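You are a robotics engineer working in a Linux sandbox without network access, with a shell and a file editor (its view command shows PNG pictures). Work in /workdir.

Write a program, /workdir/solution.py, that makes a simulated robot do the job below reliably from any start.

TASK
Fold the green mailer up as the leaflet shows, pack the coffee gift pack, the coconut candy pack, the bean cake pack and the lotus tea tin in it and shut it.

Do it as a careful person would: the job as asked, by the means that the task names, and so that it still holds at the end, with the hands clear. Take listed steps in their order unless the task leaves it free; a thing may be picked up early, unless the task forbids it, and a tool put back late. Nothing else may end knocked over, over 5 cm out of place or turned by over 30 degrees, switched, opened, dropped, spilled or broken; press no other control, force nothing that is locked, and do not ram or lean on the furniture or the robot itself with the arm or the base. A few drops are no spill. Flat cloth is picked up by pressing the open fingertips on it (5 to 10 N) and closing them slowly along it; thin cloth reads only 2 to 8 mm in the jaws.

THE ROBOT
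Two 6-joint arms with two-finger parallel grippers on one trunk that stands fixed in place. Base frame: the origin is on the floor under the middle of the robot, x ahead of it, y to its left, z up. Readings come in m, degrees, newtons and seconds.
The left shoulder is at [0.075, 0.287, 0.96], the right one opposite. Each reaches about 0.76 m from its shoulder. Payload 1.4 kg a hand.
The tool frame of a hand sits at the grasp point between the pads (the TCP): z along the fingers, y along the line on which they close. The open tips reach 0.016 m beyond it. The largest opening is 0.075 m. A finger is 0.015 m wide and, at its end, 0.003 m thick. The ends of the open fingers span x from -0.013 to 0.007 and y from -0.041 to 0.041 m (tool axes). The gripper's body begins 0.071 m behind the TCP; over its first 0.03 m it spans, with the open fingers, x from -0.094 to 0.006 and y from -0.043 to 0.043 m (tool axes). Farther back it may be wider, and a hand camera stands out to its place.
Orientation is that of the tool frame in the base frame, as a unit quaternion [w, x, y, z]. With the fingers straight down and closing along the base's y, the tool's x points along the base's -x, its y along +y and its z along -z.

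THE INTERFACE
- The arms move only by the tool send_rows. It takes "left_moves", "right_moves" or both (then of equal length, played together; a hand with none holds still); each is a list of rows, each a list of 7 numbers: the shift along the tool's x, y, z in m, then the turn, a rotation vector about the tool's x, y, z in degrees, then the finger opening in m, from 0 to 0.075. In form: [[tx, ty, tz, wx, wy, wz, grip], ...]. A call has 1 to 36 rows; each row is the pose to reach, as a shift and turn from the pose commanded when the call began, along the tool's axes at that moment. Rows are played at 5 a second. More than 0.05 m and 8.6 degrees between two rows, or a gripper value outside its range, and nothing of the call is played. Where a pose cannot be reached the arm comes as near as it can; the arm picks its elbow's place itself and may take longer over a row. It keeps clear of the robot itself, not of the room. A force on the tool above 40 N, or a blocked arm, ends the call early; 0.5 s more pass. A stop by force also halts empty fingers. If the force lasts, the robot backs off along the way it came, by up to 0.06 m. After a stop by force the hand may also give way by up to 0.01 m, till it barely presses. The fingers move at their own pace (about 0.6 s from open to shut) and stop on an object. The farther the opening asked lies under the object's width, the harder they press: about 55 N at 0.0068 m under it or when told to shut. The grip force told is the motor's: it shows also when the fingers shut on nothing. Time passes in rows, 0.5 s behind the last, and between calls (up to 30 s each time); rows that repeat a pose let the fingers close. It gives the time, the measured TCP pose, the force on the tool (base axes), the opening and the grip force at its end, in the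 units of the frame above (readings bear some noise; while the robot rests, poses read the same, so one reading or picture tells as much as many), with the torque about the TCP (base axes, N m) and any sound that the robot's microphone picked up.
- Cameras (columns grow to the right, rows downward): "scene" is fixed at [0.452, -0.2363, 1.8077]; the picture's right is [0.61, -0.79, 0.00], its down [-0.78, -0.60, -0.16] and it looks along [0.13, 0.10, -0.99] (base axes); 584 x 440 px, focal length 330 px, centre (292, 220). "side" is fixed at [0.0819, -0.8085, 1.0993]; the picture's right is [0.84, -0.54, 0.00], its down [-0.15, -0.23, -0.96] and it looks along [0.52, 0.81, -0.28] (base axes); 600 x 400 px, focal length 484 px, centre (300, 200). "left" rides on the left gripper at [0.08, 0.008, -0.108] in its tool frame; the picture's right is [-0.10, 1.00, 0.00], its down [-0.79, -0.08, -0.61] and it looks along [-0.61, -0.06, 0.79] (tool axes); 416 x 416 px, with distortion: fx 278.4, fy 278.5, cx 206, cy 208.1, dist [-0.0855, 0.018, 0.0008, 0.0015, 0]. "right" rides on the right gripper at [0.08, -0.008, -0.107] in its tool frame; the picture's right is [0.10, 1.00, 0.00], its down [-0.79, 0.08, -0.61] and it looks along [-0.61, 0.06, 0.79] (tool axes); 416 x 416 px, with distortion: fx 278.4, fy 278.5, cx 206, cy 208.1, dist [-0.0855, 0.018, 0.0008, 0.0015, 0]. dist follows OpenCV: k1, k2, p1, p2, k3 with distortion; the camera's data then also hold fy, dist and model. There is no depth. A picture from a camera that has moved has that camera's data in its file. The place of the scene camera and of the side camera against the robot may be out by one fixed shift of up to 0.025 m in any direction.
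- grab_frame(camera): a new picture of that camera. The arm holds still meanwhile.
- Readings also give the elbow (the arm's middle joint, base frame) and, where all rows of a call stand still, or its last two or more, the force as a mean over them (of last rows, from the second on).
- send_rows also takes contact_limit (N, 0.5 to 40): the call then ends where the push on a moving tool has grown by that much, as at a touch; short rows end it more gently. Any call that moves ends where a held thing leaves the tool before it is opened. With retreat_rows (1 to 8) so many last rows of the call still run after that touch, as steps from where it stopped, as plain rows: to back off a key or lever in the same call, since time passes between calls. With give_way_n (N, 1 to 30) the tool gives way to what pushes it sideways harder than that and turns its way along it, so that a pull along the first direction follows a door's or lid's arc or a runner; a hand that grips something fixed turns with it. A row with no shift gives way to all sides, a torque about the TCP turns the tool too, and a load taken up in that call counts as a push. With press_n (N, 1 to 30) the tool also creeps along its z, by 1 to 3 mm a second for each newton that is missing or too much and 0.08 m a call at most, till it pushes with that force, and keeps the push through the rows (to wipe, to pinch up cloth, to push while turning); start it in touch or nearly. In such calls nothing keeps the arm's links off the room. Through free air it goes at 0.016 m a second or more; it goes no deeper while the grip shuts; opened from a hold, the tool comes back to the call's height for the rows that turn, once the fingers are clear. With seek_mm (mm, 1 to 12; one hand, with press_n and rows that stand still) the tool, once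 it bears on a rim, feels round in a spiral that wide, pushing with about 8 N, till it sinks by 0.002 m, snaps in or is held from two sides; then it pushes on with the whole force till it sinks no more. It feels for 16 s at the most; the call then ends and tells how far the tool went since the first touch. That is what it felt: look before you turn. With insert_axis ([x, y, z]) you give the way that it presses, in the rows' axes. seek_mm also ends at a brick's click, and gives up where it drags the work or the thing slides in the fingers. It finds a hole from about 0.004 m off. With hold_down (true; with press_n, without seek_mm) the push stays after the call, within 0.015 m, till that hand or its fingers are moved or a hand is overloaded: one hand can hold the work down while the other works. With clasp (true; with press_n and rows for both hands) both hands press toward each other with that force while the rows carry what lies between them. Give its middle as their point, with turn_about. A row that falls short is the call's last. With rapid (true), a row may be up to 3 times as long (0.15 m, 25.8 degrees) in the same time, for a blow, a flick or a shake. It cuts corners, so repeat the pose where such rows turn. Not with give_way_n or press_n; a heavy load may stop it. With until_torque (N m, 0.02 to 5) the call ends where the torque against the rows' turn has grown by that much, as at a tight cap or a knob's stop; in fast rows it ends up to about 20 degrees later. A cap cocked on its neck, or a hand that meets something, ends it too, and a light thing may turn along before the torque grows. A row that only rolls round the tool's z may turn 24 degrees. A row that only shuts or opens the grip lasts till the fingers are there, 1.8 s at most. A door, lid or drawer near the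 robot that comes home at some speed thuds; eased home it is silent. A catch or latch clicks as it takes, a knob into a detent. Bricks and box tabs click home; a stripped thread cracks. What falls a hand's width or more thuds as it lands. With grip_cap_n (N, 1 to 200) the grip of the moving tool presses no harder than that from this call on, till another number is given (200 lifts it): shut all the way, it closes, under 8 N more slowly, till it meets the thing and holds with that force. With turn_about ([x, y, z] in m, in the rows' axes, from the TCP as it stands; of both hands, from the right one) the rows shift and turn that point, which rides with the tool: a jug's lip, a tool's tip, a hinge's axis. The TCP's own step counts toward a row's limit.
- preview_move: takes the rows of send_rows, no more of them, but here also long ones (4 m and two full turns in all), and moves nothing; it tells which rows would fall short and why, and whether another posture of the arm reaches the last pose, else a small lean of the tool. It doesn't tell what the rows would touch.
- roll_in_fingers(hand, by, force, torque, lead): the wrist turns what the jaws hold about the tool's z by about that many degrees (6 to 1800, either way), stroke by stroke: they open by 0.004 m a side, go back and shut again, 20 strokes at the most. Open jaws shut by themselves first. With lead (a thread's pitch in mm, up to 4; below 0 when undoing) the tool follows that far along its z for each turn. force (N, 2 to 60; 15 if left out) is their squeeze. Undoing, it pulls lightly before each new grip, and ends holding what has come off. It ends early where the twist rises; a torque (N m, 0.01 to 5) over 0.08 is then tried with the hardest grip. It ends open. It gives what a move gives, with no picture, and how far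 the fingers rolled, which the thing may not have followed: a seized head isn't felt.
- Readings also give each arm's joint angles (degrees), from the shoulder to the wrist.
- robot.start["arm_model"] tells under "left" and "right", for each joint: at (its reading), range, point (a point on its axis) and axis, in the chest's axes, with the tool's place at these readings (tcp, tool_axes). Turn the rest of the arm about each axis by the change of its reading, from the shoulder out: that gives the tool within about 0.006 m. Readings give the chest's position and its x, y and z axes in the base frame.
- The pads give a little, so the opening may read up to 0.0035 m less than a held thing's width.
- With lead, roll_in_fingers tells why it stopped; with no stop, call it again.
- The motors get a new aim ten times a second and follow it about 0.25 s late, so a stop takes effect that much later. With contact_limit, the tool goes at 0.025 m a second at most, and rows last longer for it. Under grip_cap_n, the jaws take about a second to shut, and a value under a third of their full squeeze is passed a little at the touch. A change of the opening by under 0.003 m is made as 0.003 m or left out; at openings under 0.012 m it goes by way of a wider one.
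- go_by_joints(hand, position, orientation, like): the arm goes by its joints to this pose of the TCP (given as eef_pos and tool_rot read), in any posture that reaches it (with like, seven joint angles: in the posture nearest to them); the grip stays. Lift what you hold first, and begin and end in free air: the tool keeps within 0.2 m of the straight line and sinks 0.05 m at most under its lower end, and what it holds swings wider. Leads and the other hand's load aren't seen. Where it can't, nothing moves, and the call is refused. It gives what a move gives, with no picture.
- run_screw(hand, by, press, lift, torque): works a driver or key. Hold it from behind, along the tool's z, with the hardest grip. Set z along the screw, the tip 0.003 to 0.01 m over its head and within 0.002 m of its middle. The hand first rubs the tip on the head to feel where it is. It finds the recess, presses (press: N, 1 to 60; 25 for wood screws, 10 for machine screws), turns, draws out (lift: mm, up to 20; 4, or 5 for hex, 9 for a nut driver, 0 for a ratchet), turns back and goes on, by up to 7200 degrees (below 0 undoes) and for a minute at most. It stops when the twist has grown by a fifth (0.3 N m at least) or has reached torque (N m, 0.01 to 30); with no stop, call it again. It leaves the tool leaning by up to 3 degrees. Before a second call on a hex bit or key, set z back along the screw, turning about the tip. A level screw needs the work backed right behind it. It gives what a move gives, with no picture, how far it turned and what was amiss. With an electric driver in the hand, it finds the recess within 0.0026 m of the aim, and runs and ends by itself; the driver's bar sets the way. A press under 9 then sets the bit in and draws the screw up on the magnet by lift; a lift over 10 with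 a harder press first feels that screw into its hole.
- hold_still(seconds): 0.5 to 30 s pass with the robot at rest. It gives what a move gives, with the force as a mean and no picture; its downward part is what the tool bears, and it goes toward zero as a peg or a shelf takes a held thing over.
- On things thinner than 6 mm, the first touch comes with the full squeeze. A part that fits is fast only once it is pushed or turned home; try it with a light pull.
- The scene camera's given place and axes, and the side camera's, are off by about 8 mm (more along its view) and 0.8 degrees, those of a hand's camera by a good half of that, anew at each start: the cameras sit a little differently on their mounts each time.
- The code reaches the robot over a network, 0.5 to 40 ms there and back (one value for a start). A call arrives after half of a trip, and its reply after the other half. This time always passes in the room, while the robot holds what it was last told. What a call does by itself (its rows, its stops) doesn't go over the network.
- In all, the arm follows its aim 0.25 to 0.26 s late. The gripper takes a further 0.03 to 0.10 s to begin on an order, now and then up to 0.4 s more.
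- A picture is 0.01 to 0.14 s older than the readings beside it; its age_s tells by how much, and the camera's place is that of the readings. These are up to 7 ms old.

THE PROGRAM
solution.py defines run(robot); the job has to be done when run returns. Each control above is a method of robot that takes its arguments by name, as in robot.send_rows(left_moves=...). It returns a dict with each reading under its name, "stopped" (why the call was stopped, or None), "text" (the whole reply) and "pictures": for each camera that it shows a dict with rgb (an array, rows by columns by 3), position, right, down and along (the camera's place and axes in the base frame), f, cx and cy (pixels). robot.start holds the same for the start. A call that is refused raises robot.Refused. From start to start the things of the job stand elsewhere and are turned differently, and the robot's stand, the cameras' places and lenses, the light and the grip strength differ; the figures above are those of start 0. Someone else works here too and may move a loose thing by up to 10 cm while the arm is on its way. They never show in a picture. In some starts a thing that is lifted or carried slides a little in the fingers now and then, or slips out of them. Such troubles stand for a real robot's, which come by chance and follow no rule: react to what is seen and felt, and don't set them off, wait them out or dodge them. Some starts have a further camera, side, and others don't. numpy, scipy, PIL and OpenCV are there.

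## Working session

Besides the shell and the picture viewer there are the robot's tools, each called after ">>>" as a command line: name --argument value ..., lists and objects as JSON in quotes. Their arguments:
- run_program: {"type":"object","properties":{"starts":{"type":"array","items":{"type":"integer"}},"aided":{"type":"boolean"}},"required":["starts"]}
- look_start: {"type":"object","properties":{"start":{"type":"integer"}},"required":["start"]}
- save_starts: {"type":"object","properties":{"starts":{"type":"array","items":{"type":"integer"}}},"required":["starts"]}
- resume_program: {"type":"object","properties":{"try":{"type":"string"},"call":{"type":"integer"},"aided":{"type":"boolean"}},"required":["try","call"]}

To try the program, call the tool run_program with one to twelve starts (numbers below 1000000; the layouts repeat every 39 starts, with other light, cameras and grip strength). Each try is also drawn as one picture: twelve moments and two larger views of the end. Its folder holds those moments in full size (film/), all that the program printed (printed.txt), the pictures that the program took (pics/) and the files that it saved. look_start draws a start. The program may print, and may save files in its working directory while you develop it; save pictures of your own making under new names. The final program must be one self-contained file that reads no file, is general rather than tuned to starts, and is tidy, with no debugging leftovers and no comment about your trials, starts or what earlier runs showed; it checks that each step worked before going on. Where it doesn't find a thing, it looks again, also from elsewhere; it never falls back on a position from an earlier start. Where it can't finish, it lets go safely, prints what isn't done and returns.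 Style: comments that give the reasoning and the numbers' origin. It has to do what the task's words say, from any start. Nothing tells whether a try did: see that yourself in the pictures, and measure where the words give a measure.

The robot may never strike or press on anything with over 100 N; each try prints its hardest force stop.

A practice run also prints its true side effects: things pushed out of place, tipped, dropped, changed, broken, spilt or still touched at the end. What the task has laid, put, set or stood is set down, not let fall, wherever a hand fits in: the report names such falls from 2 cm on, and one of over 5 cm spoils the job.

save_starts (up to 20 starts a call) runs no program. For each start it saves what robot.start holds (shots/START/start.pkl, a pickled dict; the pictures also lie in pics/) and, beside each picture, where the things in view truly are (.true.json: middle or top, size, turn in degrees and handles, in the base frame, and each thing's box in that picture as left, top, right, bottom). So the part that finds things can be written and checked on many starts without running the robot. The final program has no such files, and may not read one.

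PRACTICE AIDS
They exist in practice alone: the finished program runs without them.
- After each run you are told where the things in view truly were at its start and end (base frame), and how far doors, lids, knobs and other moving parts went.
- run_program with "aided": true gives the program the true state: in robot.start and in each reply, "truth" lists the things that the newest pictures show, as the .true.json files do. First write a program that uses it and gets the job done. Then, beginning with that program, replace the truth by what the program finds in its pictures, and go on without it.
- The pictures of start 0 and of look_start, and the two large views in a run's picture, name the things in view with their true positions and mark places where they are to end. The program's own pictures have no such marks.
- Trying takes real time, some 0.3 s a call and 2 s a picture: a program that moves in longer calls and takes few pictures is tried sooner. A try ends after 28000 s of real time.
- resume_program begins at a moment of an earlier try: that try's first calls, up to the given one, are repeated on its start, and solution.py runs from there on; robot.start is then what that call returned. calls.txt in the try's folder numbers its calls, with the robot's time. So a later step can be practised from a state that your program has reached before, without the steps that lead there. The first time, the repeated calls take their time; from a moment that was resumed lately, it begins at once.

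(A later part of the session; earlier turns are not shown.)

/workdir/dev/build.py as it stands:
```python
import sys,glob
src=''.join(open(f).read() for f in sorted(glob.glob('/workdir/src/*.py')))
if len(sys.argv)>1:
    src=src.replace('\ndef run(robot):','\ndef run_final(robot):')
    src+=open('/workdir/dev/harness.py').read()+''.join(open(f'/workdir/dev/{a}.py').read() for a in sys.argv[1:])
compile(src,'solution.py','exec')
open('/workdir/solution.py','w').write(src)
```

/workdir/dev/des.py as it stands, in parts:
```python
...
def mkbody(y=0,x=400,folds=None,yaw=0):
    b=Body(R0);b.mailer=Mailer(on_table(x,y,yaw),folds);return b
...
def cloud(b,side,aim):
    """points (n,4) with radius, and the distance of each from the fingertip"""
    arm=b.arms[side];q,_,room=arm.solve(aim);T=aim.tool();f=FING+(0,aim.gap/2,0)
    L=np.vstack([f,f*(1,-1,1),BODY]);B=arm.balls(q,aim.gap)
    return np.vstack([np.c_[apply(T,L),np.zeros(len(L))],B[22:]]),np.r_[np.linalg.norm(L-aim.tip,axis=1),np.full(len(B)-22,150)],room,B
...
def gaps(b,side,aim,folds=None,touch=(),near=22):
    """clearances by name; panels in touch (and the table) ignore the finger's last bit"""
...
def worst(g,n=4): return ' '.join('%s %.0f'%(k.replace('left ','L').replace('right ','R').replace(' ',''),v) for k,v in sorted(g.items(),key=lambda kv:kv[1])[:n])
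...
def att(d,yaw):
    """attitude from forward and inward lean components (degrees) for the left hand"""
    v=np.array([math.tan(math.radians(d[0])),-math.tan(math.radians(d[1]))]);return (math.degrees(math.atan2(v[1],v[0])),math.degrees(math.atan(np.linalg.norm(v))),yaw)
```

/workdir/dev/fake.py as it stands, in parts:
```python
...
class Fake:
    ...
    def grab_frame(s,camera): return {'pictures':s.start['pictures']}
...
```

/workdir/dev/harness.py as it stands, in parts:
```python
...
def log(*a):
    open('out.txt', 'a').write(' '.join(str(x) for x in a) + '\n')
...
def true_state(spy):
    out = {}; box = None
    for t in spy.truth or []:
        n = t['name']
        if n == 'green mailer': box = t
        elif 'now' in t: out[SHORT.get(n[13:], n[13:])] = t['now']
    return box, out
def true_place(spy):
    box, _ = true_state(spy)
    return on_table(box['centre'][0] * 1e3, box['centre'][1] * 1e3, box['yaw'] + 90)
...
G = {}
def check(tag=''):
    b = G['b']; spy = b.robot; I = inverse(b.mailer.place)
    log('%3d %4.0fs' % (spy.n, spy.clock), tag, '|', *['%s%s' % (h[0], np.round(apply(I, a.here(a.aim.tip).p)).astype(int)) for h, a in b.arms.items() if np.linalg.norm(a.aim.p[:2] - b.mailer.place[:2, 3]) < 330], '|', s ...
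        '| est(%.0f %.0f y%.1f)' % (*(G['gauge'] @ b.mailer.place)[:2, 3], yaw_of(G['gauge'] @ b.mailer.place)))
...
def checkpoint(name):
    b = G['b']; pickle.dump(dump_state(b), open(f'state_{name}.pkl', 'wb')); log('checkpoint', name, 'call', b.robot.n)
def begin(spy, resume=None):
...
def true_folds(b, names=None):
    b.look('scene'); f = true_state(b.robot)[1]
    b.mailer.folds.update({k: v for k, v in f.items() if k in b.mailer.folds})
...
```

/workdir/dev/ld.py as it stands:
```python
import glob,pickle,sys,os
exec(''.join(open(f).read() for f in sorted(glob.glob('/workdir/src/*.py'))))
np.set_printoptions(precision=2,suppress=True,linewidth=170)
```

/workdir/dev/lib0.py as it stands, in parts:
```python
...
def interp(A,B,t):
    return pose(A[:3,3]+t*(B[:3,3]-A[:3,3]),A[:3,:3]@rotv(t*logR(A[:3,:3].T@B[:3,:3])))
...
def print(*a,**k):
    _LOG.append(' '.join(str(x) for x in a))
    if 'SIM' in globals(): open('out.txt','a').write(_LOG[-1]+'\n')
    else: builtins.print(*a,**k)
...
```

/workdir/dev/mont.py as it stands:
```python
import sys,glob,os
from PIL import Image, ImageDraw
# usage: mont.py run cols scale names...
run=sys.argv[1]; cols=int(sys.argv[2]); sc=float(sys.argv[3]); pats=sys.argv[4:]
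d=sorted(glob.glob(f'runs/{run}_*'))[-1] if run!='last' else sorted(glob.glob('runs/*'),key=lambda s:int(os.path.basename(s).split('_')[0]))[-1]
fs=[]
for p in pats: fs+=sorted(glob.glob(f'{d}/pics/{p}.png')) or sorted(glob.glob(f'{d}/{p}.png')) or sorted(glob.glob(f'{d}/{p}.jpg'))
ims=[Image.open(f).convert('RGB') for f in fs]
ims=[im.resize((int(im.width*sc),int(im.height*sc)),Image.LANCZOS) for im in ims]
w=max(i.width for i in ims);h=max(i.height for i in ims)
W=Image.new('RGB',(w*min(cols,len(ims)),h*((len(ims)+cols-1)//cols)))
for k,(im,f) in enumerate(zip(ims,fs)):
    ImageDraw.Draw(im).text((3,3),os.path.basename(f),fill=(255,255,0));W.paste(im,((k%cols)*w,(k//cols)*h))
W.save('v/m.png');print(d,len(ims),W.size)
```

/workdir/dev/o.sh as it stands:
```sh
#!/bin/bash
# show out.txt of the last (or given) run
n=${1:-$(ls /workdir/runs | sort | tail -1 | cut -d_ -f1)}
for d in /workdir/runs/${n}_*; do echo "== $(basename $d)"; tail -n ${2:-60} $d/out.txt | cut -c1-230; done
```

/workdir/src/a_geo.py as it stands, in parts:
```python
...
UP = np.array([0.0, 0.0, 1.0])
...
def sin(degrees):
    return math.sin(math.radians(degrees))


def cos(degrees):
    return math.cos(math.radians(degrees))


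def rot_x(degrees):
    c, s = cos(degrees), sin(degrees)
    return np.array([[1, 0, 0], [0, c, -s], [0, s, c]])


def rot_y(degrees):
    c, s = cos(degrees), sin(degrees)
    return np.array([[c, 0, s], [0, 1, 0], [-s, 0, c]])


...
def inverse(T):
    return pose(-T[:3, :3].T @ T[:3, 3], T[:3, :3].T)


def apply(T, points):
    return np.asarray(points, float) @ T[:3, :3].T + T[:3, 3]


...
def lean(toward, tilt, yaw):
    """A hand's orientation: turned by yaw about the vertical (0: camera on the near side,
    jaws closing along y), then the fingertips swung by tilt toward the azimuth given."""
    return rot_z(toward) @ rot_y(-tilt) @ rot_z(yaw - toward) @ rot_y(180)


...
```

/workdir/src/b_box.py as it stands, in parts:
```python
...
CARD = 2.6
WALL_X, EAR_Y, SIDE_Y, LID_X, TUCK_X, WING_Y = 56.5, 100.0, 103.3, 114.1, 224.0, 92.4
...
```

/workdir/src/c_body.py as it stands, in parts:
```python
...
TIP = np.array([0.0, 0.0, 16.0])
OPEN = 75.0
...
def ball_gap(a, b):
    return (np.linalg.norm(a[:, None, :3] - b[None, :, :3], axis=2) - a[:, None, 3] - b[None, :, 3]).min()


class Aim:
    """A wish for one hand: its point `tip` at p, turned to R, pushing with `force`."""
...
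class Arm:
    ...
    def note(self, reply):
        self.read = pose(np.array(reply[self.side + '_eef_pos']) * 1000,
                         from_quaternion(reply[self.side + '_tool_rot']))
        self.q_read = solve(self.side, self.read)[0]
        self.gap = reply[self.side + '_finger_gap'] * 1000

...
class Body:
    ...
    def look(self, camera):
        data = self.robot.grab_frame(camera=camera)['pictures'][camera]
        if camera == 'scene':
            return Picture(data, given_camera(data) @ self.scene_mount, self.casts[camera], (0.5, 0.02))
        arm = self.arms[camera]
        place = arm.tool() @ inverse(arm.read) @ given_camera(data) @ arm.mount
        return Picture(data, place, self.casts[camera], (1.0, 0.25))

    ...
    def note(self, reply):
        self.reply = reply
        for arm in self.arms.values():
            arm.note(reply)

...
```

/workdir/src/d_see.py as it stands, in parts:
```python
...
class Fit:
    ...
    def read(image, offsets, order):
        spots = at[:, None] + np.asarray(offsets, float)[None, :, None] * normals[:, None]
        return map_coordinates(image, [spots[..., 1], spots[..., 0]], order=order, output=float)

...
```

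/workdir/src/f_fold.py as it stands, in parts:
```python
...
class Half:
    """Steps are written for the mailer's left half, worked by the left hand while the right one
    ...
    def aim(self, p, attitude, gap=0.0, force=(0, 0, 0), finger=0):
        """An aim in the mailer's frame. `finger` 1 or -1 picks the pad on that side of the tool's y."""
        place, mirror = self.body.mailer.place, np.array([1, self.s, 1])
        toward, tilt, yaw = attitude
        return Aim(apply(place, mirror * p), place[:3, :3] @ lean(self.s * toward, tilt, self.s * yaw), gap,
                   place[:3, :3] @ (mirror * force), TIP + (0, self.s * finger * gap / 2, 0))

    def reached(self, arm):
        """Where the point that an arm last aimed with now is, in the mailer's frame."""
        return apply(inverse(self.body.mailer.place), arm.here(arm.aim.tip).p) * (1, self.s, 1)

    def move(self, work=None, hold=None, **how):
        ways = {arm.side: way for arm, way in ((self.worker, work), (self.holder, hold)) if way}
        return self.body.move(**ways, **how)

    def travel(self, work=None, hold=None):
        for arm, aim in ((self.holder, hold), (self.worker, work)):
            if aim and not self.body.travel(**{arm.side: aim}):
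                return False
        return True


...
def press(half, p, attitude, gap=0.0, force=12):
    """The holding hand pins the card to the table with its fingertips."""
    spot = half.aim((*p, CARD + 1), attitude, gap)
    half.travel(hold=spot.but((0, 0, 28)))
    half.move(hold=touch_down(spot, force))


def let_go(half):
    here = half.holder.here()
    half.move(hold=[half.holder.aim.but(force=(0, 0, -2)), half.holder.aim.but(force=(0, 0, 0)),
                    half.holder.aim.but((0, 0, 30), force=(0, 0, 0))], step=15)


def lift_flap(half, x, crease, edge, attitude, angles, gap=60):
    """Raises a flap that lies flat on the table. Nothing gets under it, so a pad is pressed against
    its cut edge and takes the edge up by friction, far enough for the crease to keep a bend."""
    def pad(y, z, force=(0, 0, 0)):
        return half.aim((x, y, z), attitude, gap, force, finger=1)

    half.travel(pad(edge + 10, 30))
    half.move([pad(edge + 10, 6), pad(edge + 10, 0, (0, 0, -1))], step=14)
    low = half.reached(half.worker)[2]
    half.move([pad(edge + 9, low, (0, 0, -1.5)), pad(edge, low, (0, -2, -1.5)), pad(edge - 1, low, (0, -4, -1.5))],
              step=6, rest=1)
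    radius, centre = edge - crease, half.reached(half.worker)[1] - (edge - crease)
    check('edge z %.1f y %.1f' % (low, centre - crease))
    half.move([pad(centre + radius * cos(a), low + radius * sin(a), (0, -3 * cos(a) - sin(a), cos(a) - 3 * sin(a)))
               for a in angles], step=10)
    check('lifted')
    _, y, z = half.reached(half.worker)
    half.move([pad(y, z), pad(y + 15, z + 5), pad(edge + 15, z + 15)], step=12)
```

>>> resume_program --try "025_start12" --call 27 --aided true

```text
start 12: the program ran to its end; ended at 82 s after 30 calls; force stops 0; side effects: gift box lid is still touched; picture: runs/026_start12/film.png
truly, at the start (base frame, m): green mailer middle [0.43, 0.1, 0.721], turned -78.0 degrees; coffee gift pack middle [0.446, 0.392, 0.731], turned -90.0 degrees; green mailer inside top [0.433, 0.101, 0.723], turned -78.0 degrees; coconut candy pack middle [0.454, -0.227, 0.729], turned -120.0 degrees; bean cake pack middle [0.555, 0.367, 0.729], turned -82.0 degrees; lotus tea tin middle [0.534, -0.264, 0.73], turned -8.0 degrees; green mailer left front ear middle [0.321, 0.204, 0.721], turned to -0.0 degrees (shut 90.0, open 0.0); green mailer left outer wall middle [0.401, 0.229, 0.721], turned to -0.0 degrees (shut 90.0, open 0.0); green mailer right front ear middle [0.374, -0.04, 0.721], turned to -0.0 degrees (shut 90.0, open 0.0); green mailer left wall top middle [0.394, 0.261, 0.721], turned to 0.0 degrees (shut 90.0, open 0.0); green mailer left inner wall middle [0.387, 0.292, 0.721], turned to 0.0 degrees (shut 90.0, open 0.0); green mailer front wall middle [0.346, 0.082, 0.721], turned to 0.0 degrees (shut 90.0, open 0.0); green mailer right wall top middle [0.465, -0.061, 0.721], turned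 to 0.0 degrees (shut 90.0, open 0.0); green mailer right inner wall middle [0.472, -0.092, 0.721], turned to 0.0 degrees (shut 90.0, open 0.0); green mailer left back ear middle [0.485, 0.24, 0.721], turned to 0.0 degrees (shut 90.0, open 0.0); green mailer right outer wall middle [0.458, -0.029, 0.721], turned to -0.0 degrees (shut 90.0, open 0.0)
truly, at the end (base frame, m): green mailer middle [0.402, 0.074, 0.722], turned -84.0 degrees; coffee gift pack middle [0.446, 0.392, 0.731], turned -90.0 degrees; green mailer inside top [0.406, 0.074, 0.723], turned -84.0 degrees; coconut candy pack middle [0.454, -0.227, 0.729], turned -120.0 degrees; bean cake pack middle [0.555, 0.367, 0.729], turned -82.0 degrees; lotus tea tin middle [0.534, -0.264, 0.73], turned -8.0 degrees; green mailer lid middle [0.571, 0.091, 0.721], turned to 0.0 degrees (shut 90.0, open 0.0); green mailer right lid wing middle [0.583, -0.022, 0.722], turned to 0.8 degrees (shut 90.0, open 0.0); green mailer left lid wing middle [0.56, 0.203, 0.722], turned to 0.1 degrees (shut 90.0, open 0.0); green mailer tuck flap middle [0.651, 0.098, 0.721], turned to 0.1 degrees (shut 90.0, open 0.0); green mailer back wall middle [0.487, 0.082, 0.721], turned to -0.0 degrees (shut 90.0, open 0.0); green mailer right back ear middle [0.498, -0.042, 0.722], turned to 0.2 degrees (shut 90.0, open 0.0); green mailer left back ear middle [0.474, 0.206, 0.722], turned to 0.1 degrees (shut 90.0, open 0.0); green mailer right outer wall middle [0.415, -0.058, 0.722], turned to -0.0 degrees (shut 90.0, open 0.0); green mailer left outer wall middle [0.389, 0.206, 0.722], turned to 0.0 degrees (shut 90.0, open 0.0); green mailer right wall top middle [0.418, -0.09, 0.722], turned to 0.0 degrees (shut 90.0, open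 0.0)
truly, parts that move: green mailer left front ear turns from 90 (shut) to 0 (open) degrees: -0 at the start, -0 to -0 on the way, 0 at the end; green mailer left outer wall turns from 90 (shut) to 0 (open) degrees: -0 at the start, -0 to -0 on the way, 0 at the end; green mailer right front ear turns from 90 (shut) to 0 (open) degrees: -0 at the start, -0 to -0 on the way, 0 at the end; green mailer left wall top turns from 90 (shut) to 0 (open) degrees: 0 at the start, 0 to 0 on the way, 0 at the end; green mailer left inner wall turns from 90 (shut) to 0 (open) degrees: 0 at the start, 0 to 0 on the way, 0 at the end; green mailer front wall turns from 90 (shut) to 0 (open) degrees: 0 at the start, 0 to 0.1 on the way, 0.1 at the end; green mailer right wall top turns from 90 (shut) to 0 (open) degrees: 0 at the start, 0 to 0 on the way, 0 at the end; green mailer right inner wall turns from 90 (shut) to 0 (open) degrees: 0 at the start, 0 to 0 on the way, -0 at the end
```

```bash
cd /workdir; dev/o.sh
```

```text
== 026_start12
 30   39s hold | l[183  40   9] r[ 20 -74  31] |  box(396 80 1 y2 t0) | est(396 81 y1.3)
(-35, 28, 0) 3 low [179.5 147.7   5. ]
  edge [-2.4 -0.7  5.3] pen 0.7
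   (0, 2, 5, 8) 5.1 [-2.4 -2.2  9.3]
   (11, 14) 10.0 [-2.2 -2.1 13.8]
 37   50s back | l[183  40   9] r[ 176 -149   31] |  box(396 80 1 y2 t0) | est(396 81 y1.3)
(-56, 28, 34) 3 low [145.3 139.8   2.7]
  edge [ 2.5 -1.2  2.9] pen 2.4
   (0, 2, 5, 8) 0.9 [ 16.1 -16.7  23.1]
   (11, 14) 0.9 [ 17.9 -18.9  27.4]
 44   62s back | l[183  41   9] r[ 160 -124   45] | rw=1 box(397 79 1 y3 t0) | est(396 81 y1.3)
(-40, 24, 34) 3 low [144.6 139.8   3.4]
  edge [ 3.4 -4.5  3.2] pen 5.6
   (0, 2, 5, 8) 0.6 [ 19.5 -25.1  24.7]
   (11, 14) 0.6 [ 19.7 -25.9  27.7]
 51   73s back | l[184  42   9] r[ 162 -116   48] |  box(399 77 1 y4 t0) | est(396 81 y1.3)
(-56, 28, 34) 5 low [145.3 138.8   2.5]
  edge [ 3.7 -5.4  4. ] pen 6.5
   (0, 2, 5, 8) 0.8 [ 26.  -35.3  32.9]
   (11, 14) 0.8 [ 26.2 -35.9  36.3]
Traceback (most recent call last):
  File "solution.py", line 975, in run
    try: experiment(spy)
         ~~~~~~~~~~^^^^^
  File "solution.py", line 1033, in experiment
    p=H.reached(W);H.move([P(p),P(p-12*n+5*UP),P(p-12*n+20*UP)],step=10);check('back')
                   ~~~~~~^^^^^^^^^^^^^^^^^^^^^^^^^^^^^^^^^^^^^^^^^^^^^^^
  File "solution.py", line 841, in move
    return self.body.move(**ways, **how)
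           ~~~~~~~~~~~~~~^^^^^^^^^^^^^^^
  File "solution.py", line 427, in move
    raise Failed(f'the {side} hand cannot reach where it is needed')
<run_path>.Failed: the right hand cannot reach where it is needed

end: calls 57 pics 5 clock 81.8 real 66
```

```bash
cd /workdir; python3 dev/mont.py last 4 0.9 '*right*'; ls runs/026_start12/pics
```

```text
runs/026_start12 4 (1496, 374)
034_scene.json
034_scene.png
035_scene.json
035_scene.png
042_right.json
042_right.png
051_right.json
051_right.png
060_right.json
060_right.png
069_right.json
069_right.png
```

View /workdir/v/m.png

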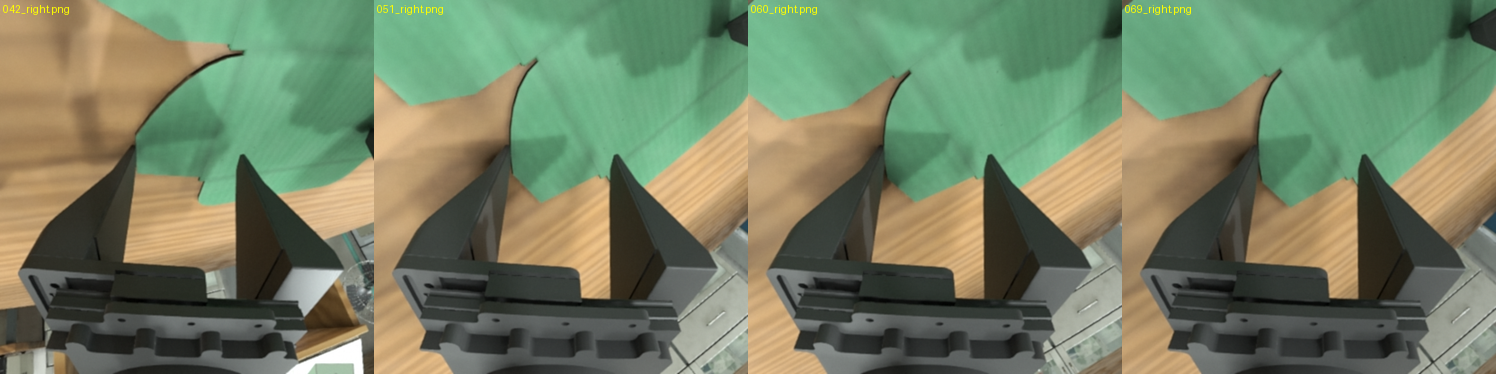

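```bash
cd /workdir
cat > dev/d2.py <<'EOF'
exec(open('/workdir/dev/des.py').read())
for y in(-130,-60,10):
    b=mkbody(y,folds={'left wing':15});H=Half(b,'left');print('y',y)
    def ev(tag,aim,folds,touch=('lid','wing'),side='left',other=None):
        g,B=gaps(b,side,aim,folds,touch)
        if other is not None: g['arm']=ball_gap(B,cloud(b,'right',other)[3])
        print('  ',tag,worst(g,4))
    h1=H.aim((10,-50,4),(45,35,20),0);h2=H.aim((0,-180,4),(90,25,90),OPEN)
    for a in(0,75): ev('h1 %d'%a,h1,{'back':a},('floor',),'right')
    for a in(36,100,135,172): ev('h2 %d'%a,h2,{'back':a},('right',),'right')
    for a in(0,20,45,75):
        ev('fork %d'%a,H.aim((56.5+110*cos(a),75,3+110*sin(a)),(-70-a*.2,66,5-a*.2),OPEN,finger=1),{'back':a+3},other=h1)
    for a,A in((36,(-80,72,10)),(60,(-85,72,5)),(90,(-90,65,0)),(130,(-90,52,0)),(172,(-90,45,0))):
        ev('blade %d'%a,H.aim((56.5+110*cos(a)+7*sin(a),65,1+110*sin(a)-4*cos(a)),A,0),{'back':a},other=h2)
EOF
python3 dev/d2.py
```

```text
y -130
   h1 0 floor 14 table 17 Router 38 back 39
   h1 75 Rwing 7 lid 8 floor 14 table 17
   h2 36 Rinner -1 table 1 Rtop 7 Router 13
   h2 100 Rinner -1 Rwing -1 table 1 Rtop 7
   h2 135 Rinner -1 Rwing -0 table 1 Rtop 7
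   h2 172 Rinner -1 table 1 Rtop 7 Router 13
   fork 0 Lwing -1 lid 0 table 5 Lbackear 34
   fork 20 Lwing -1 lid -1 tuck 32 back 42
   fork 45 Lwing -1 lid 2 tuck 31 room 39
   fork 75 Lwing -1 tuck -1 lid 3 room 35
   blade 36 Lwing -1 lid -1 tuck 23 room 33
   blade 60 lid -1 Lwing -1 room 29 tuck 30
   blade 90 lid -1 Lwing -1 tuck 25 room 32
   blade 130 lid 5 Lwing 7 tuck 35 room 45
   blade 172 lid 13 Lwing 15 floor 16 front 16
y -60
   h1 0 floor 14 table 17 Router 38 back 39
   h1 75 Rwing 7 lid 8 floor 14 table 17
   h2 36 Rinner -1 table 1 Rtop 7 Router 13
   h2 100 Rinner -1 Rwing -1 table 1 Rtop 7
   h2 135 Rinner -1 Rwing -0 table 1 Rtop 7
   h2 172 Rinner -1 table 1 Rtop 7 Router 13
   fork 0 Lwing -1 lid 0 table 5 Lbackear 34
   fork 20 Lwing -1 lid -1 tuck 32 room 36
   fork 45 Lwing -1 lid 2 tuck 31 room 33
   fork 75 Lwing -1 tuck -1 lid 3 room 30
   blade 36 Lwing -1 lid -1 tuck 23 room 27
   blade 60 lid -1 Lwing -1 room 23 tuck 30
   blade 90 lid -1 Lwing -1 tuck 25 room 27
   blade 130 lid 5 Lwing 7 tuck 35 room 40
   blade 172 lid 13 Lwing 15 floor 16 front 16
y 10
   h1 0 floor 14 table 17 Router 38 back 39
   h1 75 Rwing 7 lid 8 floor 14 table 17
   h2 36 Rinner -1 table 1 Rtop 7 Router 13
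   h2 100 Rinner -1 Rwing -1 table 1 Rtop 7
   h2 135 Rinner -1 Rwing -0 table 1 Rtop 7
   h2 172 Rinner -1 table 1 Rtop 7 Router 13
   fork 0 Lwing -1 lid 0 table 5 room 34
   fork 20 Lwing -1 lid -1 room 31 tuck 32
   fork 45 Lwing -1 lid 2 room 28 tuck 31
   fork 75 Lwing -1 tuck -1 lid 3 room 25
   blade 36 Lwing -1 lid -1 room 21 tuck 23
   blade 60 lid -1 Lwing -1 room 18 tuck 30
   blade 90 lid -1 Lwing -1 room 23 tuck 25
   blade 130 lid 5 Lwing 7 tuck 35 room 37
   blade 172 lid 13 Lwing 15 floor 16 front 16
```

```bash
cd /workdir; python3 - <<'EOF'
s=open('src/f_fold.py').read()
s=s.replace('''        toward, tilt, yaw = attitude
        return Aim(apply(place, mirror * p), place[:3, :3] @ lean(self.s * toward, tilt, self.s * yaw), gap,
                   place[:3, :3] @ (mirror * force), TIP + (0, self.s * finger * gap / 2, 0))
''','''        toward, tilt, yaw, pitch = (*attitude, 0)[:4]
        R = place[:3, :3] @ rot_y(-pitch) @ lean(self.s * toward, tilt, self.s * yaw)
        return Aim(apply(place, mirror * p), R, gap, place[:3, :3] @ (mirror * force),
                   TIP + (0, self.s * finger * gap / 2, 0))
''')
a=s.index('def lift_flap')
s=s[:a]+'''def lift_flap(half, x, crease, edge, attitude, angle, gap=60):
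    """Raises a flap that lies flat on the table. Nothing gets under it, so a pad is pressed against
    its cut edge and takes the edge up by friction, far enough for the crease to keep a bend."""
    def pad(y, z, force=(0, 0, 0)):
        return half.aim((x, y, z), attitude, gap, force, finger=1)

    half.travel(pad(edge + 8, 30))
    half.move([pad(edge + 8, z) for z in (9, 6, 4, 2)] + [pad(edge + 8, 2, -UP)], rest=1)
    low = half.reached(half.worker)[2]
    # A tip that slides quickly over the table rises and misses the edge.
    half.move([pad(edge + 7, low, -1.5 * UP), pad(edge, low, (0, -2, -1.5)), pad(edge - 1, low, (0, -4, -1.5))],
              step=1.3, rest=1)
    radius, centre = edge - crease, half.reached(half.worker)[1] - (edge - crease)
    check('edge z %.1f y %.1f' % (low, centre - crease))
    half.move([pad(centre + radius * cos(a), low + radius * sin(a), rot_x(a) @ (0, -3, 1))
               for a in (0, *range(2, angle + 1, 3))], step=3)
    check('lifted')
    _, y, z = half.reached(half.worker)
    half.move([pad(y, z), pad(y + 15, z + 5), pad(edge + 15, z + 15)], step=12)


def between(table, at):
    """Reads a row of numbers off a table {key: row} between its keys."""
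    return tuple(np.interp(at, list(table), column) for column in zip(*table.values()))


def fold_back_wall(half):
    def behind(angle, y, off=0.0, radius=110):
        return np.array([WALL_X, y, CARD / 2]) + rot_y(-angle) @ (radius, 0, -off)

    def fork(p, angle=0):
        return half.aim(p, between({0: (-80, 66, 5, 0), 20: (-85, 75, 3, 5), 80: (-90, 80, 0, 45)}, angle), OPEN, finger=1)

    def blade(angle, y=65, off=4.0, force=0.0):
        attitude = between({30: (-90, 75, 0), 60: (-95, 75, -5), 95: (-95, 65, -5), 130: (-90, 52, 0), 170: (-90, 45, 0)}, angle)
        return half.aim(behind(angle, y, off), attitude, 0, rot_y(-angle) @ (0, 0, force))

    press(half, (180, -40), (25, 35, 20), force=8)
    lift_flap(half, 180, WING_Y, 140, (-35, 28, 0), 38)
    let_go(half)
    check('wing')
    press(half, (10, -50), (45, 35, 20), force=8)
    half.travel(fork((178, 160, 30)))
    half.move([fork((178, 155, 9)), fork((178, 150, 5.5)), fork((178, 145, 3.5))], step=12)
    half.move([fork((178, 110, 3.5)), fork((172, 75, 5))], step=6)
    check('under')
    half.move([fork(behind(a, 75), a) for a in range(5, 81, 5)], step=15)
    check('raised')
    half.move([fork(behind(a, 75), a) for a in range(70, 24, -5)] + [fork(behind(22, 170), 22)], step=20)
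    let_go(half)
    check('out')
    press(half, (0, -195), (90, 40, 90), OPEN, force=10)
    half.travel(blade(25, 170))
    half.move([blade(25)] + [blade(a, force=1) for a in range(35, 171, 5)], step=15, rest=1)
    check('over')
    half.move([blade(a) for a in range(160, 69, -10)] + [blade(70, 170)], step=25)
    let_go(half)
    check('back')
'''
open('src/f_fold.py','w').write(s)
EOF
cat > dev/x3.py <<'EOF'
def experiment(spy):
    b=begin(spy,'/workdir/runs/025_start12/state_square.pkl')
    H=Half(b,'right');W=H.worker
    b.look('scene')
    fold_back_wall(H);b.look('scene');check();checkpoint('back')
EOF
python3 - <<'EOF'
s=open('/workdir/dev/harness.py').read()
s=s.replace("def check(tag=''):\n    b = G['b']; spy = b.robot;","def check(tag='', cam=None):\n    b = G['b']; spy = b.robot\n    for c in (cam or G.get('cams') or '').split(): spy.grab_frame(camera=c)\n   ")
s=s.replace("    I = inverse(b.mailer.place)\n","    I = inverse(b.mailer.place)\n")
open('/workdir/dev/harness.py','w').write(s)
EOF
sed -n '/^def check/,/est(/p' dev/harness.py | cut -c1-120; sed -i "s/    b.look('scene')\$/    G['cams']='side'/" dev/x3.py; python3 dev/build.py x3; python3 -c "
import pickle
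print([i for i in range(39) if 'side' in pickle.load(open(f'/workdir/shots/{i}/start.pkl','rb'))['pictures']])"
```

```text
def check(tag='', cam=None):
    b = G['b']; spy = b.robot
    for c in (cam or G.get('cams') or '').split(): spy.grab_frame(camera=c)
    I = inverse(b.mailer.place)
    log('%3d %4.0fs' % (spy.n, spy.clock), tag, '|', *['%s%s' % (h[0], np.round(apply(I, a.here(a.aim.tip).p)).astype(in
        '| est(%.0f %.0f y%.1f)' % (*(G['gauge'] @ b.mailer.place)[:2, 3], yaw_of(G['gauge'] @ b.mailer.place)))
def checkpoint(name):
    b = G['b']; pickle.dump(dump_state(b), open(f'state_{name}.pkl', 'wb')); log('checkpoint', name, 'call', b.robot.n)
def begin(spy, resume=None):
    b = G['b'] = Body(spy)
    if resume:
        load_state(b, pickle.load(open(resume, 'rb'))); return b
    key = '/workdir/dev/cal/%.4f_%.4f_%.4f.pkl' % (*spy.start['left_eef_pos'][:2], spy.start['pictures']['scene']['rgb']
    G['goods'] = [t for t in spy.truth if 'mailer' not in t['name']]
    if os.path.exists(key):
        load_state(b, pickle.load(open(key, 'rb')), True); park(b)
    else:
        B = true_place(spy); calibrate(b); G['gauge'] = pose((B - b.mailer.place)[:3, 3]); pickle.dump(dump_state(b), op
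        log('gauge', G['gauge'][:2, 3], '%.1f' % (yaw_of(B) - yaw_of(b.mailer.place)))
    return b
def true_folds(b, names=None):
    b.look('scene'); f = true_state(b.robot)[1]
    b.mailer.folds.update({k: v for k, v in f.items() if k in b.mailer.folds})
def true_mid(spy):
    L=pickle.load(open('/workdir/dev/layouts.pkl','rb'));c=[t for t in spy.start['truth'] if t['name']=='green mailer'][
    l=min(L.values(),key=lambda l:np.hypot(l['green mailer'][0]-c[0]*1e3,l['green mailer'][1]-c[1]*1e3))
    return (l['coffee gift pack'][1]-40+l['coconut candy pack'][1]+33)/2
[0, 1, 2, 3, 4, 5, 6, 7, 8, 9, 10, 11, 12, 13, 14, 15, 16, 17, 18, 19, 20, 21, 22, 23, 24, 25, 26, 27, 28, 29, 30, 31, 32, 33, 34, 35, 36, 37, 38]
```

>>> resume_program --try "025_start12" --call 27 --aided true

```text
start 12: the program ran to its end; ended at 78 s after 24 calls; force stops 0; side effects: gift box left inner is still touched; picture: runs/027_start12/film.png
truly, at the start (base frame, m): green mailer middle [0.43, 0.1, 0.721], turned -78.0 degrees; coffee gift pack middle [0.446, 0.392, 0.731], turned -90.0 degrees; green mailer inside top [0.433, 0.101, 0.723], turned -78.0 degrees; coconut candy pack middle [0.454, -0.227, 0.729], turned -120.0 degrees; bean cake pack middle [0.555, 0.367, 0.729], turned -82.0 degrees; lotus tea tin middle [0.534, -0.264, 0.73], turned -8.0 degrees; green mailer left front ear middle [0.321, 0.204, 0.721], turned to -0.0 degrees (shut 90.0, open 0.0); green mailer left outer wall middle [0.401, 0.229, 0.721], turned to -0.0 degrees (shut 90.0, open 0.0); green mailer right front ear middle [0.374, -0.04, 0.721], turned to -0.0 degrees (shut 90.0, open 0.0); green mailer left wall top middle [0.394, 0.261, 0.721], turned to 0.0 degrees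 (shut 90.0, open 0.0); green mailer left inner wall middle [0.387, 0.292, 0.721], turned to 0.0 degrees (shut 90.0, open 0.0); green mailer front wall middle [0.346, 0.082, 0.721], turned to 0.0 degrees (shut 90.0, open 0.0); green mailer right wall top middle [0.465, -0.061, 0.721], turned to 0.0 degrees (shut 90.0, open 0.0); green mailer right inner wall middle [0.472, -0.092, 0.721], turned to 0.0 degrees (shut 90.0, open 0.0); green mailer left back ear middle [0.485, 0.24, 0.721], turned to 0.0 degrees (shut 90.0, open 0.0); green mailer right outer wall middle [0.458, -0.029, 0.721], turned to -0.0 degrees (shut 90.0, open 0.0)
truly, at the end (base frame, m): green mailer middle [0.41, 0.084, 0.722], turned -78.0 degrees; coffee gift pack middle [0.446, 0.392, 0.731], turned -90.0 degrees; green mailer inside top [0.414, 0.085, 0.723], turned -78.0 degrees; coconut candy pack middle [0.454, -0.227, 0.729], turned -120.0 degrees; bean cake pack middle [0.555, 0.367, 0.729], turned -82.0 degrees; lotus tea tin middle [0.534, -0.264, 0.73], turned -8.0 degrees; green mailer left inner wall middle [0.369, 0.276, 0.721], turned to 0.0 degrees (shut 90.0, open 0.0); green mailer left wall top middle [0.375, 0.245, 0.721], turned to -0.0 degrees (shut 90.0, open 0.0); green mailer left outer wall middle [0.382, 0.213, 0.721], turned to -0.0 degrees (shut 90.0, open 0.0); green mailer left back ear middle [0.466, 0.224, 0.722], turned to 0.1 degrees (shut 90.0, open 0.0); green mailer right back ear middle [0.519, -0.02, 0.722], turned to 0.2 degrees (shut 90.0, open 0.0); green mailer left front ear middle [0.302, 0.188, 0.722], turned to 0.0 degrees (shut 90.0, open 0.0); green mailer right inner wall middle [0.452, -0.108, 0.722], turned to -0.0 degrees (shut 90.0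, open 0.0); green mailer right lid wing middle [0.601, 0.009, 0.722], turned to 0.0 degrees (shut 90.0, open 0.0); green mailer right wall top middle [0.445, -0.077, 0.722], turned to 0.0 degrees (shut 90.0, open 0.0); green mailer right outer wall middle [0.438, -0.046, 0.722], turned to -0.0 degrees (shut 90.0, open 0.0)
truly, parts that move: green mailer left front ear turns from 90 (shut) to 0 (open) degrees: -0 at the start, -0 to -0 on the way, 0 at the end; green mailer left outer wall turns from 90 (shut) to 0 (open) degrees: -0 at the start, -0 to 0.1 on the way, -0 at the end; green mailer right front ear turns from 90 (shut) to 0 (open) degrees: -0 at the start, -0 to -0 on the way, 0 at the end; green mailer left wall top turns from 90 (shut) to 0 (open) degrees: 0 at the start, 0 to 0 on the way, -0 at the end; green mailer left inner wall turns from 90 (shut) to 0 (open) degrees: 0 at the start, 0 to 0 on the way, 0 at the end; green mailer front wall turns from 90 (shut) to 0 (open) degrees: 0 at the start, 0 to 0.1 on the way, 0.1 at the end; green mailer right wall top turns from 90 (shut) to 0 (open) degrees: 0 at the start, 0 to 0 on the way, 0 at the end; green mailer right inner wall turns from 90 (shut) to 0 (open) degrees: 0 at the start, 0 to 0 on the way, -0 at the end
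```

```bash
cd /workdir; dev/o.sh; python3 dev/mont.py last 3 0.8 '*side*'
```

```text
== 027_start12
 33   45s edge z 5.1 y -0.5 | l[183  40   9] r[ 180 -140    5] |  box(396 80 1 y2 t0) | est(396 81 y1.3)
 35   49s lifted | l[183  40   9] r[ 178 -112   36] |  box(396 80 1 y2 t0) | est(396 81 y1.3)
 38   52s wing | l[180  40  34] r[ 179 -154   49] |  box(397 80 1 y2 t0) | est(396 81 y1.3)
 44   63s under | l[16 54  8] r[ 203 -103    7] |  box(410 85 0 y12 t0) | est(396 81 y1.3)
 46   67s raised | l[16 54  8] r[ 77 -77 108] |  box(410 85 0 y12 t0) | est(396 81 y1.3)
 49   72s out | l[12 50 34] r[ 160 -171   45] |  box(410 84 0 y12 t0) | est(396 81 y1.3)
Traceback (most recent call last):
  File "solution.py", line 1015, in run
    try: experiment(spy)
         ~~~~~~~~~~^^^^^
  File "solution.py", line 1062, in experiment
    fold_back_wall(H);b.look('scene');check();checkpoint('back')
    ~~~~~~~~~~~~~~^^^
  File "solution.py", line 963, in fold_back_wall
    half.travel(blade(25, 170))
    ~~~~~~~~~~~^^^^^^^^^^^^^^^^
  File "solution.py", line 846, in travel
    if aim and not self.body.travel(**{arm.side: aim}):
                   ~~~~~~~~~~~~~~~~^^^^^^^^^^^^^^^^^^^
  File "solution.py", line 486, in travel
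    raise Failed(f'the {side} hand cannot reach where it is needed')
<run_path>.Failed: the right hand cannot reach where it is needed

end: calls 51 pics 6 clock 78.0 real 67
runs/027_start12 6 (1440, 640)
```

View /workdir/v/m.png

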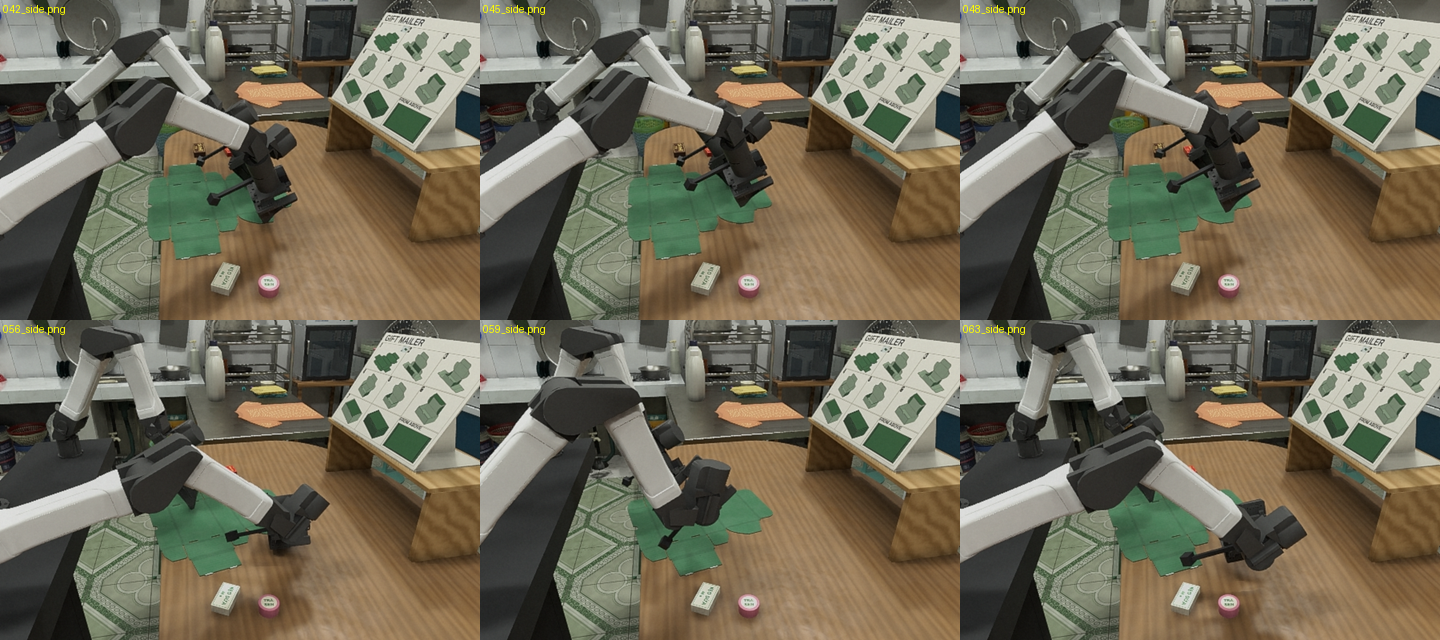

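```bash
cd /workdir; cat > dev/x3.py <<'EOF'
def experiment(spy):
    b=begin(spy,'/workdir/runs/025_start12/state_square.pkl')
    H=Half(b,'right');W=H.worker
    b.look('scene')
    press(H,(180,-40),(25,35,20),force=12);check('hold')
    ang=lambda:true_state(spy)[1].get('right wing')
    x,y=180,140;r=y-WING_Y
    for A,N,st in [((-35,28,0),3,1.2),((-35,28,0),3,2.5),((-35,28,0),6,1.2),((-35,28,0),6,2.5),((-35,28,0),6,8),((-20,28,0),3,1.2),((-20,28,0),6,2.5),((-55,28,0),3,1.2),((-55,28,0),6,2.5),((-75,35,0),3,1.2),((-75,35,0),6,2.5)]:
      try:
        n=np.array([0,-1,0]);e=np.array([x,y,0.])
        P=lambda p,f=(0,0,0):H.aim(p,A,60,f,finger=1)
        H.travel(P(e-7*n+25*UP));H.move([P(e-7*n+z*UP) for z in(9,6,4,2)]+[P(e-7*n+2*UP,-UP)],rest=1)
        low=H.reached(W)[2]
        H.move([P(e-6*n+low*UP,-1.5*UP),P(e+low*UP,2*n-1.5*UP),P(e+n+low*UP,4*n-1.5*UP),P(e+n+low*UP,(N+1)*n-1.5*UP)],step=1.3,rest=1)
        c=H.reached(W);pen=(c-e)@n;zz=c[2]-low;a0=ang()
        c=e+pen*n+low*UP
        def arc(a): return P(c+(0,r*cos(a)-r,r*sin(a)),rot_x(a)@(N*n+a/10*UP))
        H.move([arc(0),arc(10)],step=st);out=[ang()];q=H.reached(W)-c
        if out[0]>3:
            for i in range(5): b.note(spy.hold_still(seconds=1));out.append(ang())
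        log(A,N,st,'low %.1f pen %.1f dz %.1f a0 %.1f'%(low,pen,zz,a0),'ang',out,'tip',q)
        p=H.reached(W);H.move([P(c+(0,0,8)),P(c-12*n+8*UP),P(c-12*n+20*UP)],step=10)
        b.mailer.place=inverse(G['gauge'])@true_place(spy)
      except Failed as ex: log(A,ex)
    check()
EOF
python3 dev/build.py x3
```

```text
(no output)
```

>>> resume_program --try "025_start12" --call 27 --aided true

```text
start 12: the program ran to its end; ended at 181 s after 88 calls; force stops 0; side effects: gift box lid is still touched; picture: runs/028_start12/film.png
truly, at the start (base frame, m): green mailer middle [0.43, 0.1, 0.721], turned -78.0 degrees; coffee gift pack middle [0.446, 0.392, 0.731], turned -90.0 degrees; green mailer inside top [0.433, 0.101, 0.723], turned -78.0 degrees; coconut candy pack middle [0.454, -0.227, 0.729], turned -120.0 degrees; bean cake pack middle [0.555, 0.367, 0.729], turned -82.0 degrees; lotus tea tin middle [0.534, -0.264, 0.73], turned -8.0 degrees; green mailer left front ear middle [0.321, 0.204, 0.721], turned to -0.0 degrees (shut 90.0, open 0.0); green mailer left outer wall middle [0.401, 0.229, 0.721], turned to -0.0 degrees (shut 90.0, open 0.0); green mailer right front ear middle [0.374, -0.04, 0.721], turned to -0.0 degrees (shut 90.0, open 0.0); green mailer left wall top middle [0.394, 0.261, 0.721], turned to 0.0 degrees (shut 90.0, open 0.0); green mailer left inner wall middle [0.387, 0.292, 0.721], turned to 0.0 degrees (shut 90.0, open 0.0); green mailer front wall middle [0.346, 0.082, 0.721], turned to 0.0 degrees (shut 90.0, open 0.0); green mailer right wall top middle [0.465, -0.061, 0.721], turned to 0.0 degrees (shut 90.0, open 0.0); green mailer right inner wall middle [0.472, -0.092, 0.721],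 turned to 0.0 degrees (shut 90.0, open 0.0); green mailer left back ear middle [0.485, 0.24, 0.721], turned to 0.0 degrees (shut 90.0, open 0.0); green mailer right outer wall middle [0.458, -0.029, 0.721], turned to -0.0 degrees (shut 90.0, open 0.0)
truly, at the end (base frame, m): green mailer middle [0.397, 0.081, 0.722], turned -88.0 degrees; coffee gift pack middle [0.446, 0.392, 0.731], turned -90.0 degrees; green mailer inside top [0.401, 0.081, 0.723], turned -88.0 degrees; coconut candy pack middle [0.454, -0.227, 0.729], turned -120.0 degrees; bean cake pack middle [0.555, 0.367, 0.729], turned -82.0 degrees; lotus tea tin middle [0.534, -0.264, 0.73], turned -8.0 degrees; green mailer right lid wing middle [0.571, -0.026, 0.722], turned to 0.4 degrees (shut 90.0, open 0.0); green mailer lid middle [0.566, 0.087, 0.721], turned to 0.0 degrees (shut 90.0, open 0.0); green mailer left lid wing middle [0.562, 0.201, 0.722], turned to 0.2 degrees (shut 90.0, open 0.0); green mailer tuck flap middle [0.646, 0.091, 0.721], turned to 0.1 degrees (shut 90.0, open 0.0); green mailer back wall middle [0.482, 0.084, 0.721], turned to -0.0 degrees (shut 90.0, open 0.0); green mailer right back ear middle [0.486, -0.041, 0.722], turned to 0.1 degrees (shut 90.0, open 0.0); green mailer left back ear middle [0.476, 0.209, 0.722], turned to 0.1 degrees (shut 90.0, open 0.0); green mailer right outer wall middle [0.402, -0.052, 0.722], turned to -0.0 degrees (shut 90.0, open 0.0); green mailer right wall top middle [0.403, -0.084, 0.722], turned to -0.0 degrees (shut 90.0, open 0.0); green mailer right inner wall middle [0.404, -0.116, 0.722], turned to -0.0 degrees (shut 90.0, open 0.0)
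truly, parts that move: green mailer left front ear turns from 90 (shut) to 0 (open) degrees: -0 at the start, -0 to -0 on the way, 0 at the end; green mailer left outer wall turns from 90 (shut) to 0 (open) degrees: -0 at the start, -0 to -0 on the way, 0 at the end; green mailer right front ear turns from 90 (shut) to 0 (open) degrees: -0 at the start, -0 to -0 on the way, 0 at the end; green mailer left wall top turns from 90 (shut) to 0 (open) degrees: 0 at the start, 0 to 0 on the way, 0 at the end; green mailer left inner wall turns from 90 (shut) to 0 (open) degrees: 0 at the start, 0 to 0 on the way, 0 at the end; green mailer front wall turns from 90 (shut) to 0 (open) degrees: 0 at the start, 0 to 0 on the way, 0 at the end; green mailer right wall top turns from 90 (shut) to 0 (open) degrees: 0 at the start, 0 to 0 on the way, -0 at the end; green mailer right inner wall turns from 90 (shut) to 0 (open) degrees: 0 at the start, 0 to 0 on the way, -0 at the end
```

```bash
cd /workdir; dev/o.sh
```

```text
== 028_start12
 30   39s hold | l[183  40  10] r[ 20 -74  31] |  box(396 80 1 y2 t0) | est(396 81 y1.3)
(-35, 28, 0) 3 1.2 low 4.8 pen 0.3 dz -0.0 a0 0.0 ang [6.4, 6.5, 6.6, 6.7, 6.7, 6.8] tip [-0.8 -1.4  5.6]
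(-35, 28, 0) 3 2.5 low 4.6 pen -0.5 dz 0.3 a0 0.3 ang [7.5, 7.6, 7.7, 7.8, 7.8, 7.9] tip [-1.6 -0.6  6.6]
(-35, 28, 0) 6 1.2 low 4.5 pen -0.5 dz 0.8 a0 0.7 ang [5.2, 5.3, 5.3, 5.4, 5.5, 5.6] tip [-2.2 -1.2  4.5]
(-35, 28, 0) 6 2.5 low 4.7 pen -0.3 dz 0.1 a0 0.8 ang [6.2, 6.3, 6.4, 6.5, 6.5, 6.6] tip [-1.  -1.5  5.2]
(-35, 28, 0) 6 8 low 4.6 pen -0.3 dz 1.2 a0 0.7 ang [5.8, 5.7, 5.8, 5.9, 5.9, 6.0] tip [-1.9 -1.1  5.8]
(-20, 28, 0) 3 1.2 low 4.6 pen -1.4 dz -0.0 a0 0.8 ang [6.7, 6.7, 6.8, 6.8, 6.9, 6.9] tip [-2.  -1.3  5.7]
(-20, 28, 0) 6 2.5 low 4.6 pen -1.0 dz 0.7 a0 0.5 ang [4.1, 4.2, 4.3, 4.5, 4.6, 4.7] tip [-2.3 -0.8  3.8]
(-55, 28, 0) 3 1.2 low 4.2 pen -0.9 dz 0.0 a0 1.0 ang [0.0] tip [-2.7 -6.7 12.2]
(-55, 28, 0) 6 2.5 low 4.0 pen -0.6 dz 0.2 a0 0.0 ang [8.6, 8.7, 8.7, 8.8, 8.9, 8.9] tip [-1.2 -1.6  7.3]
(-75, 35, 0) the right hand cannot reach where it is needed
(-75, 35, 0) the right hand cannot reach where it is needed
115  181s  | l[183  39  10] r[ 179 -153   22] |  box(397 81 1 y2 t0) | est(397 81 y2.0)
end: calls 115 pics 1 clock 180.9 real 179
```

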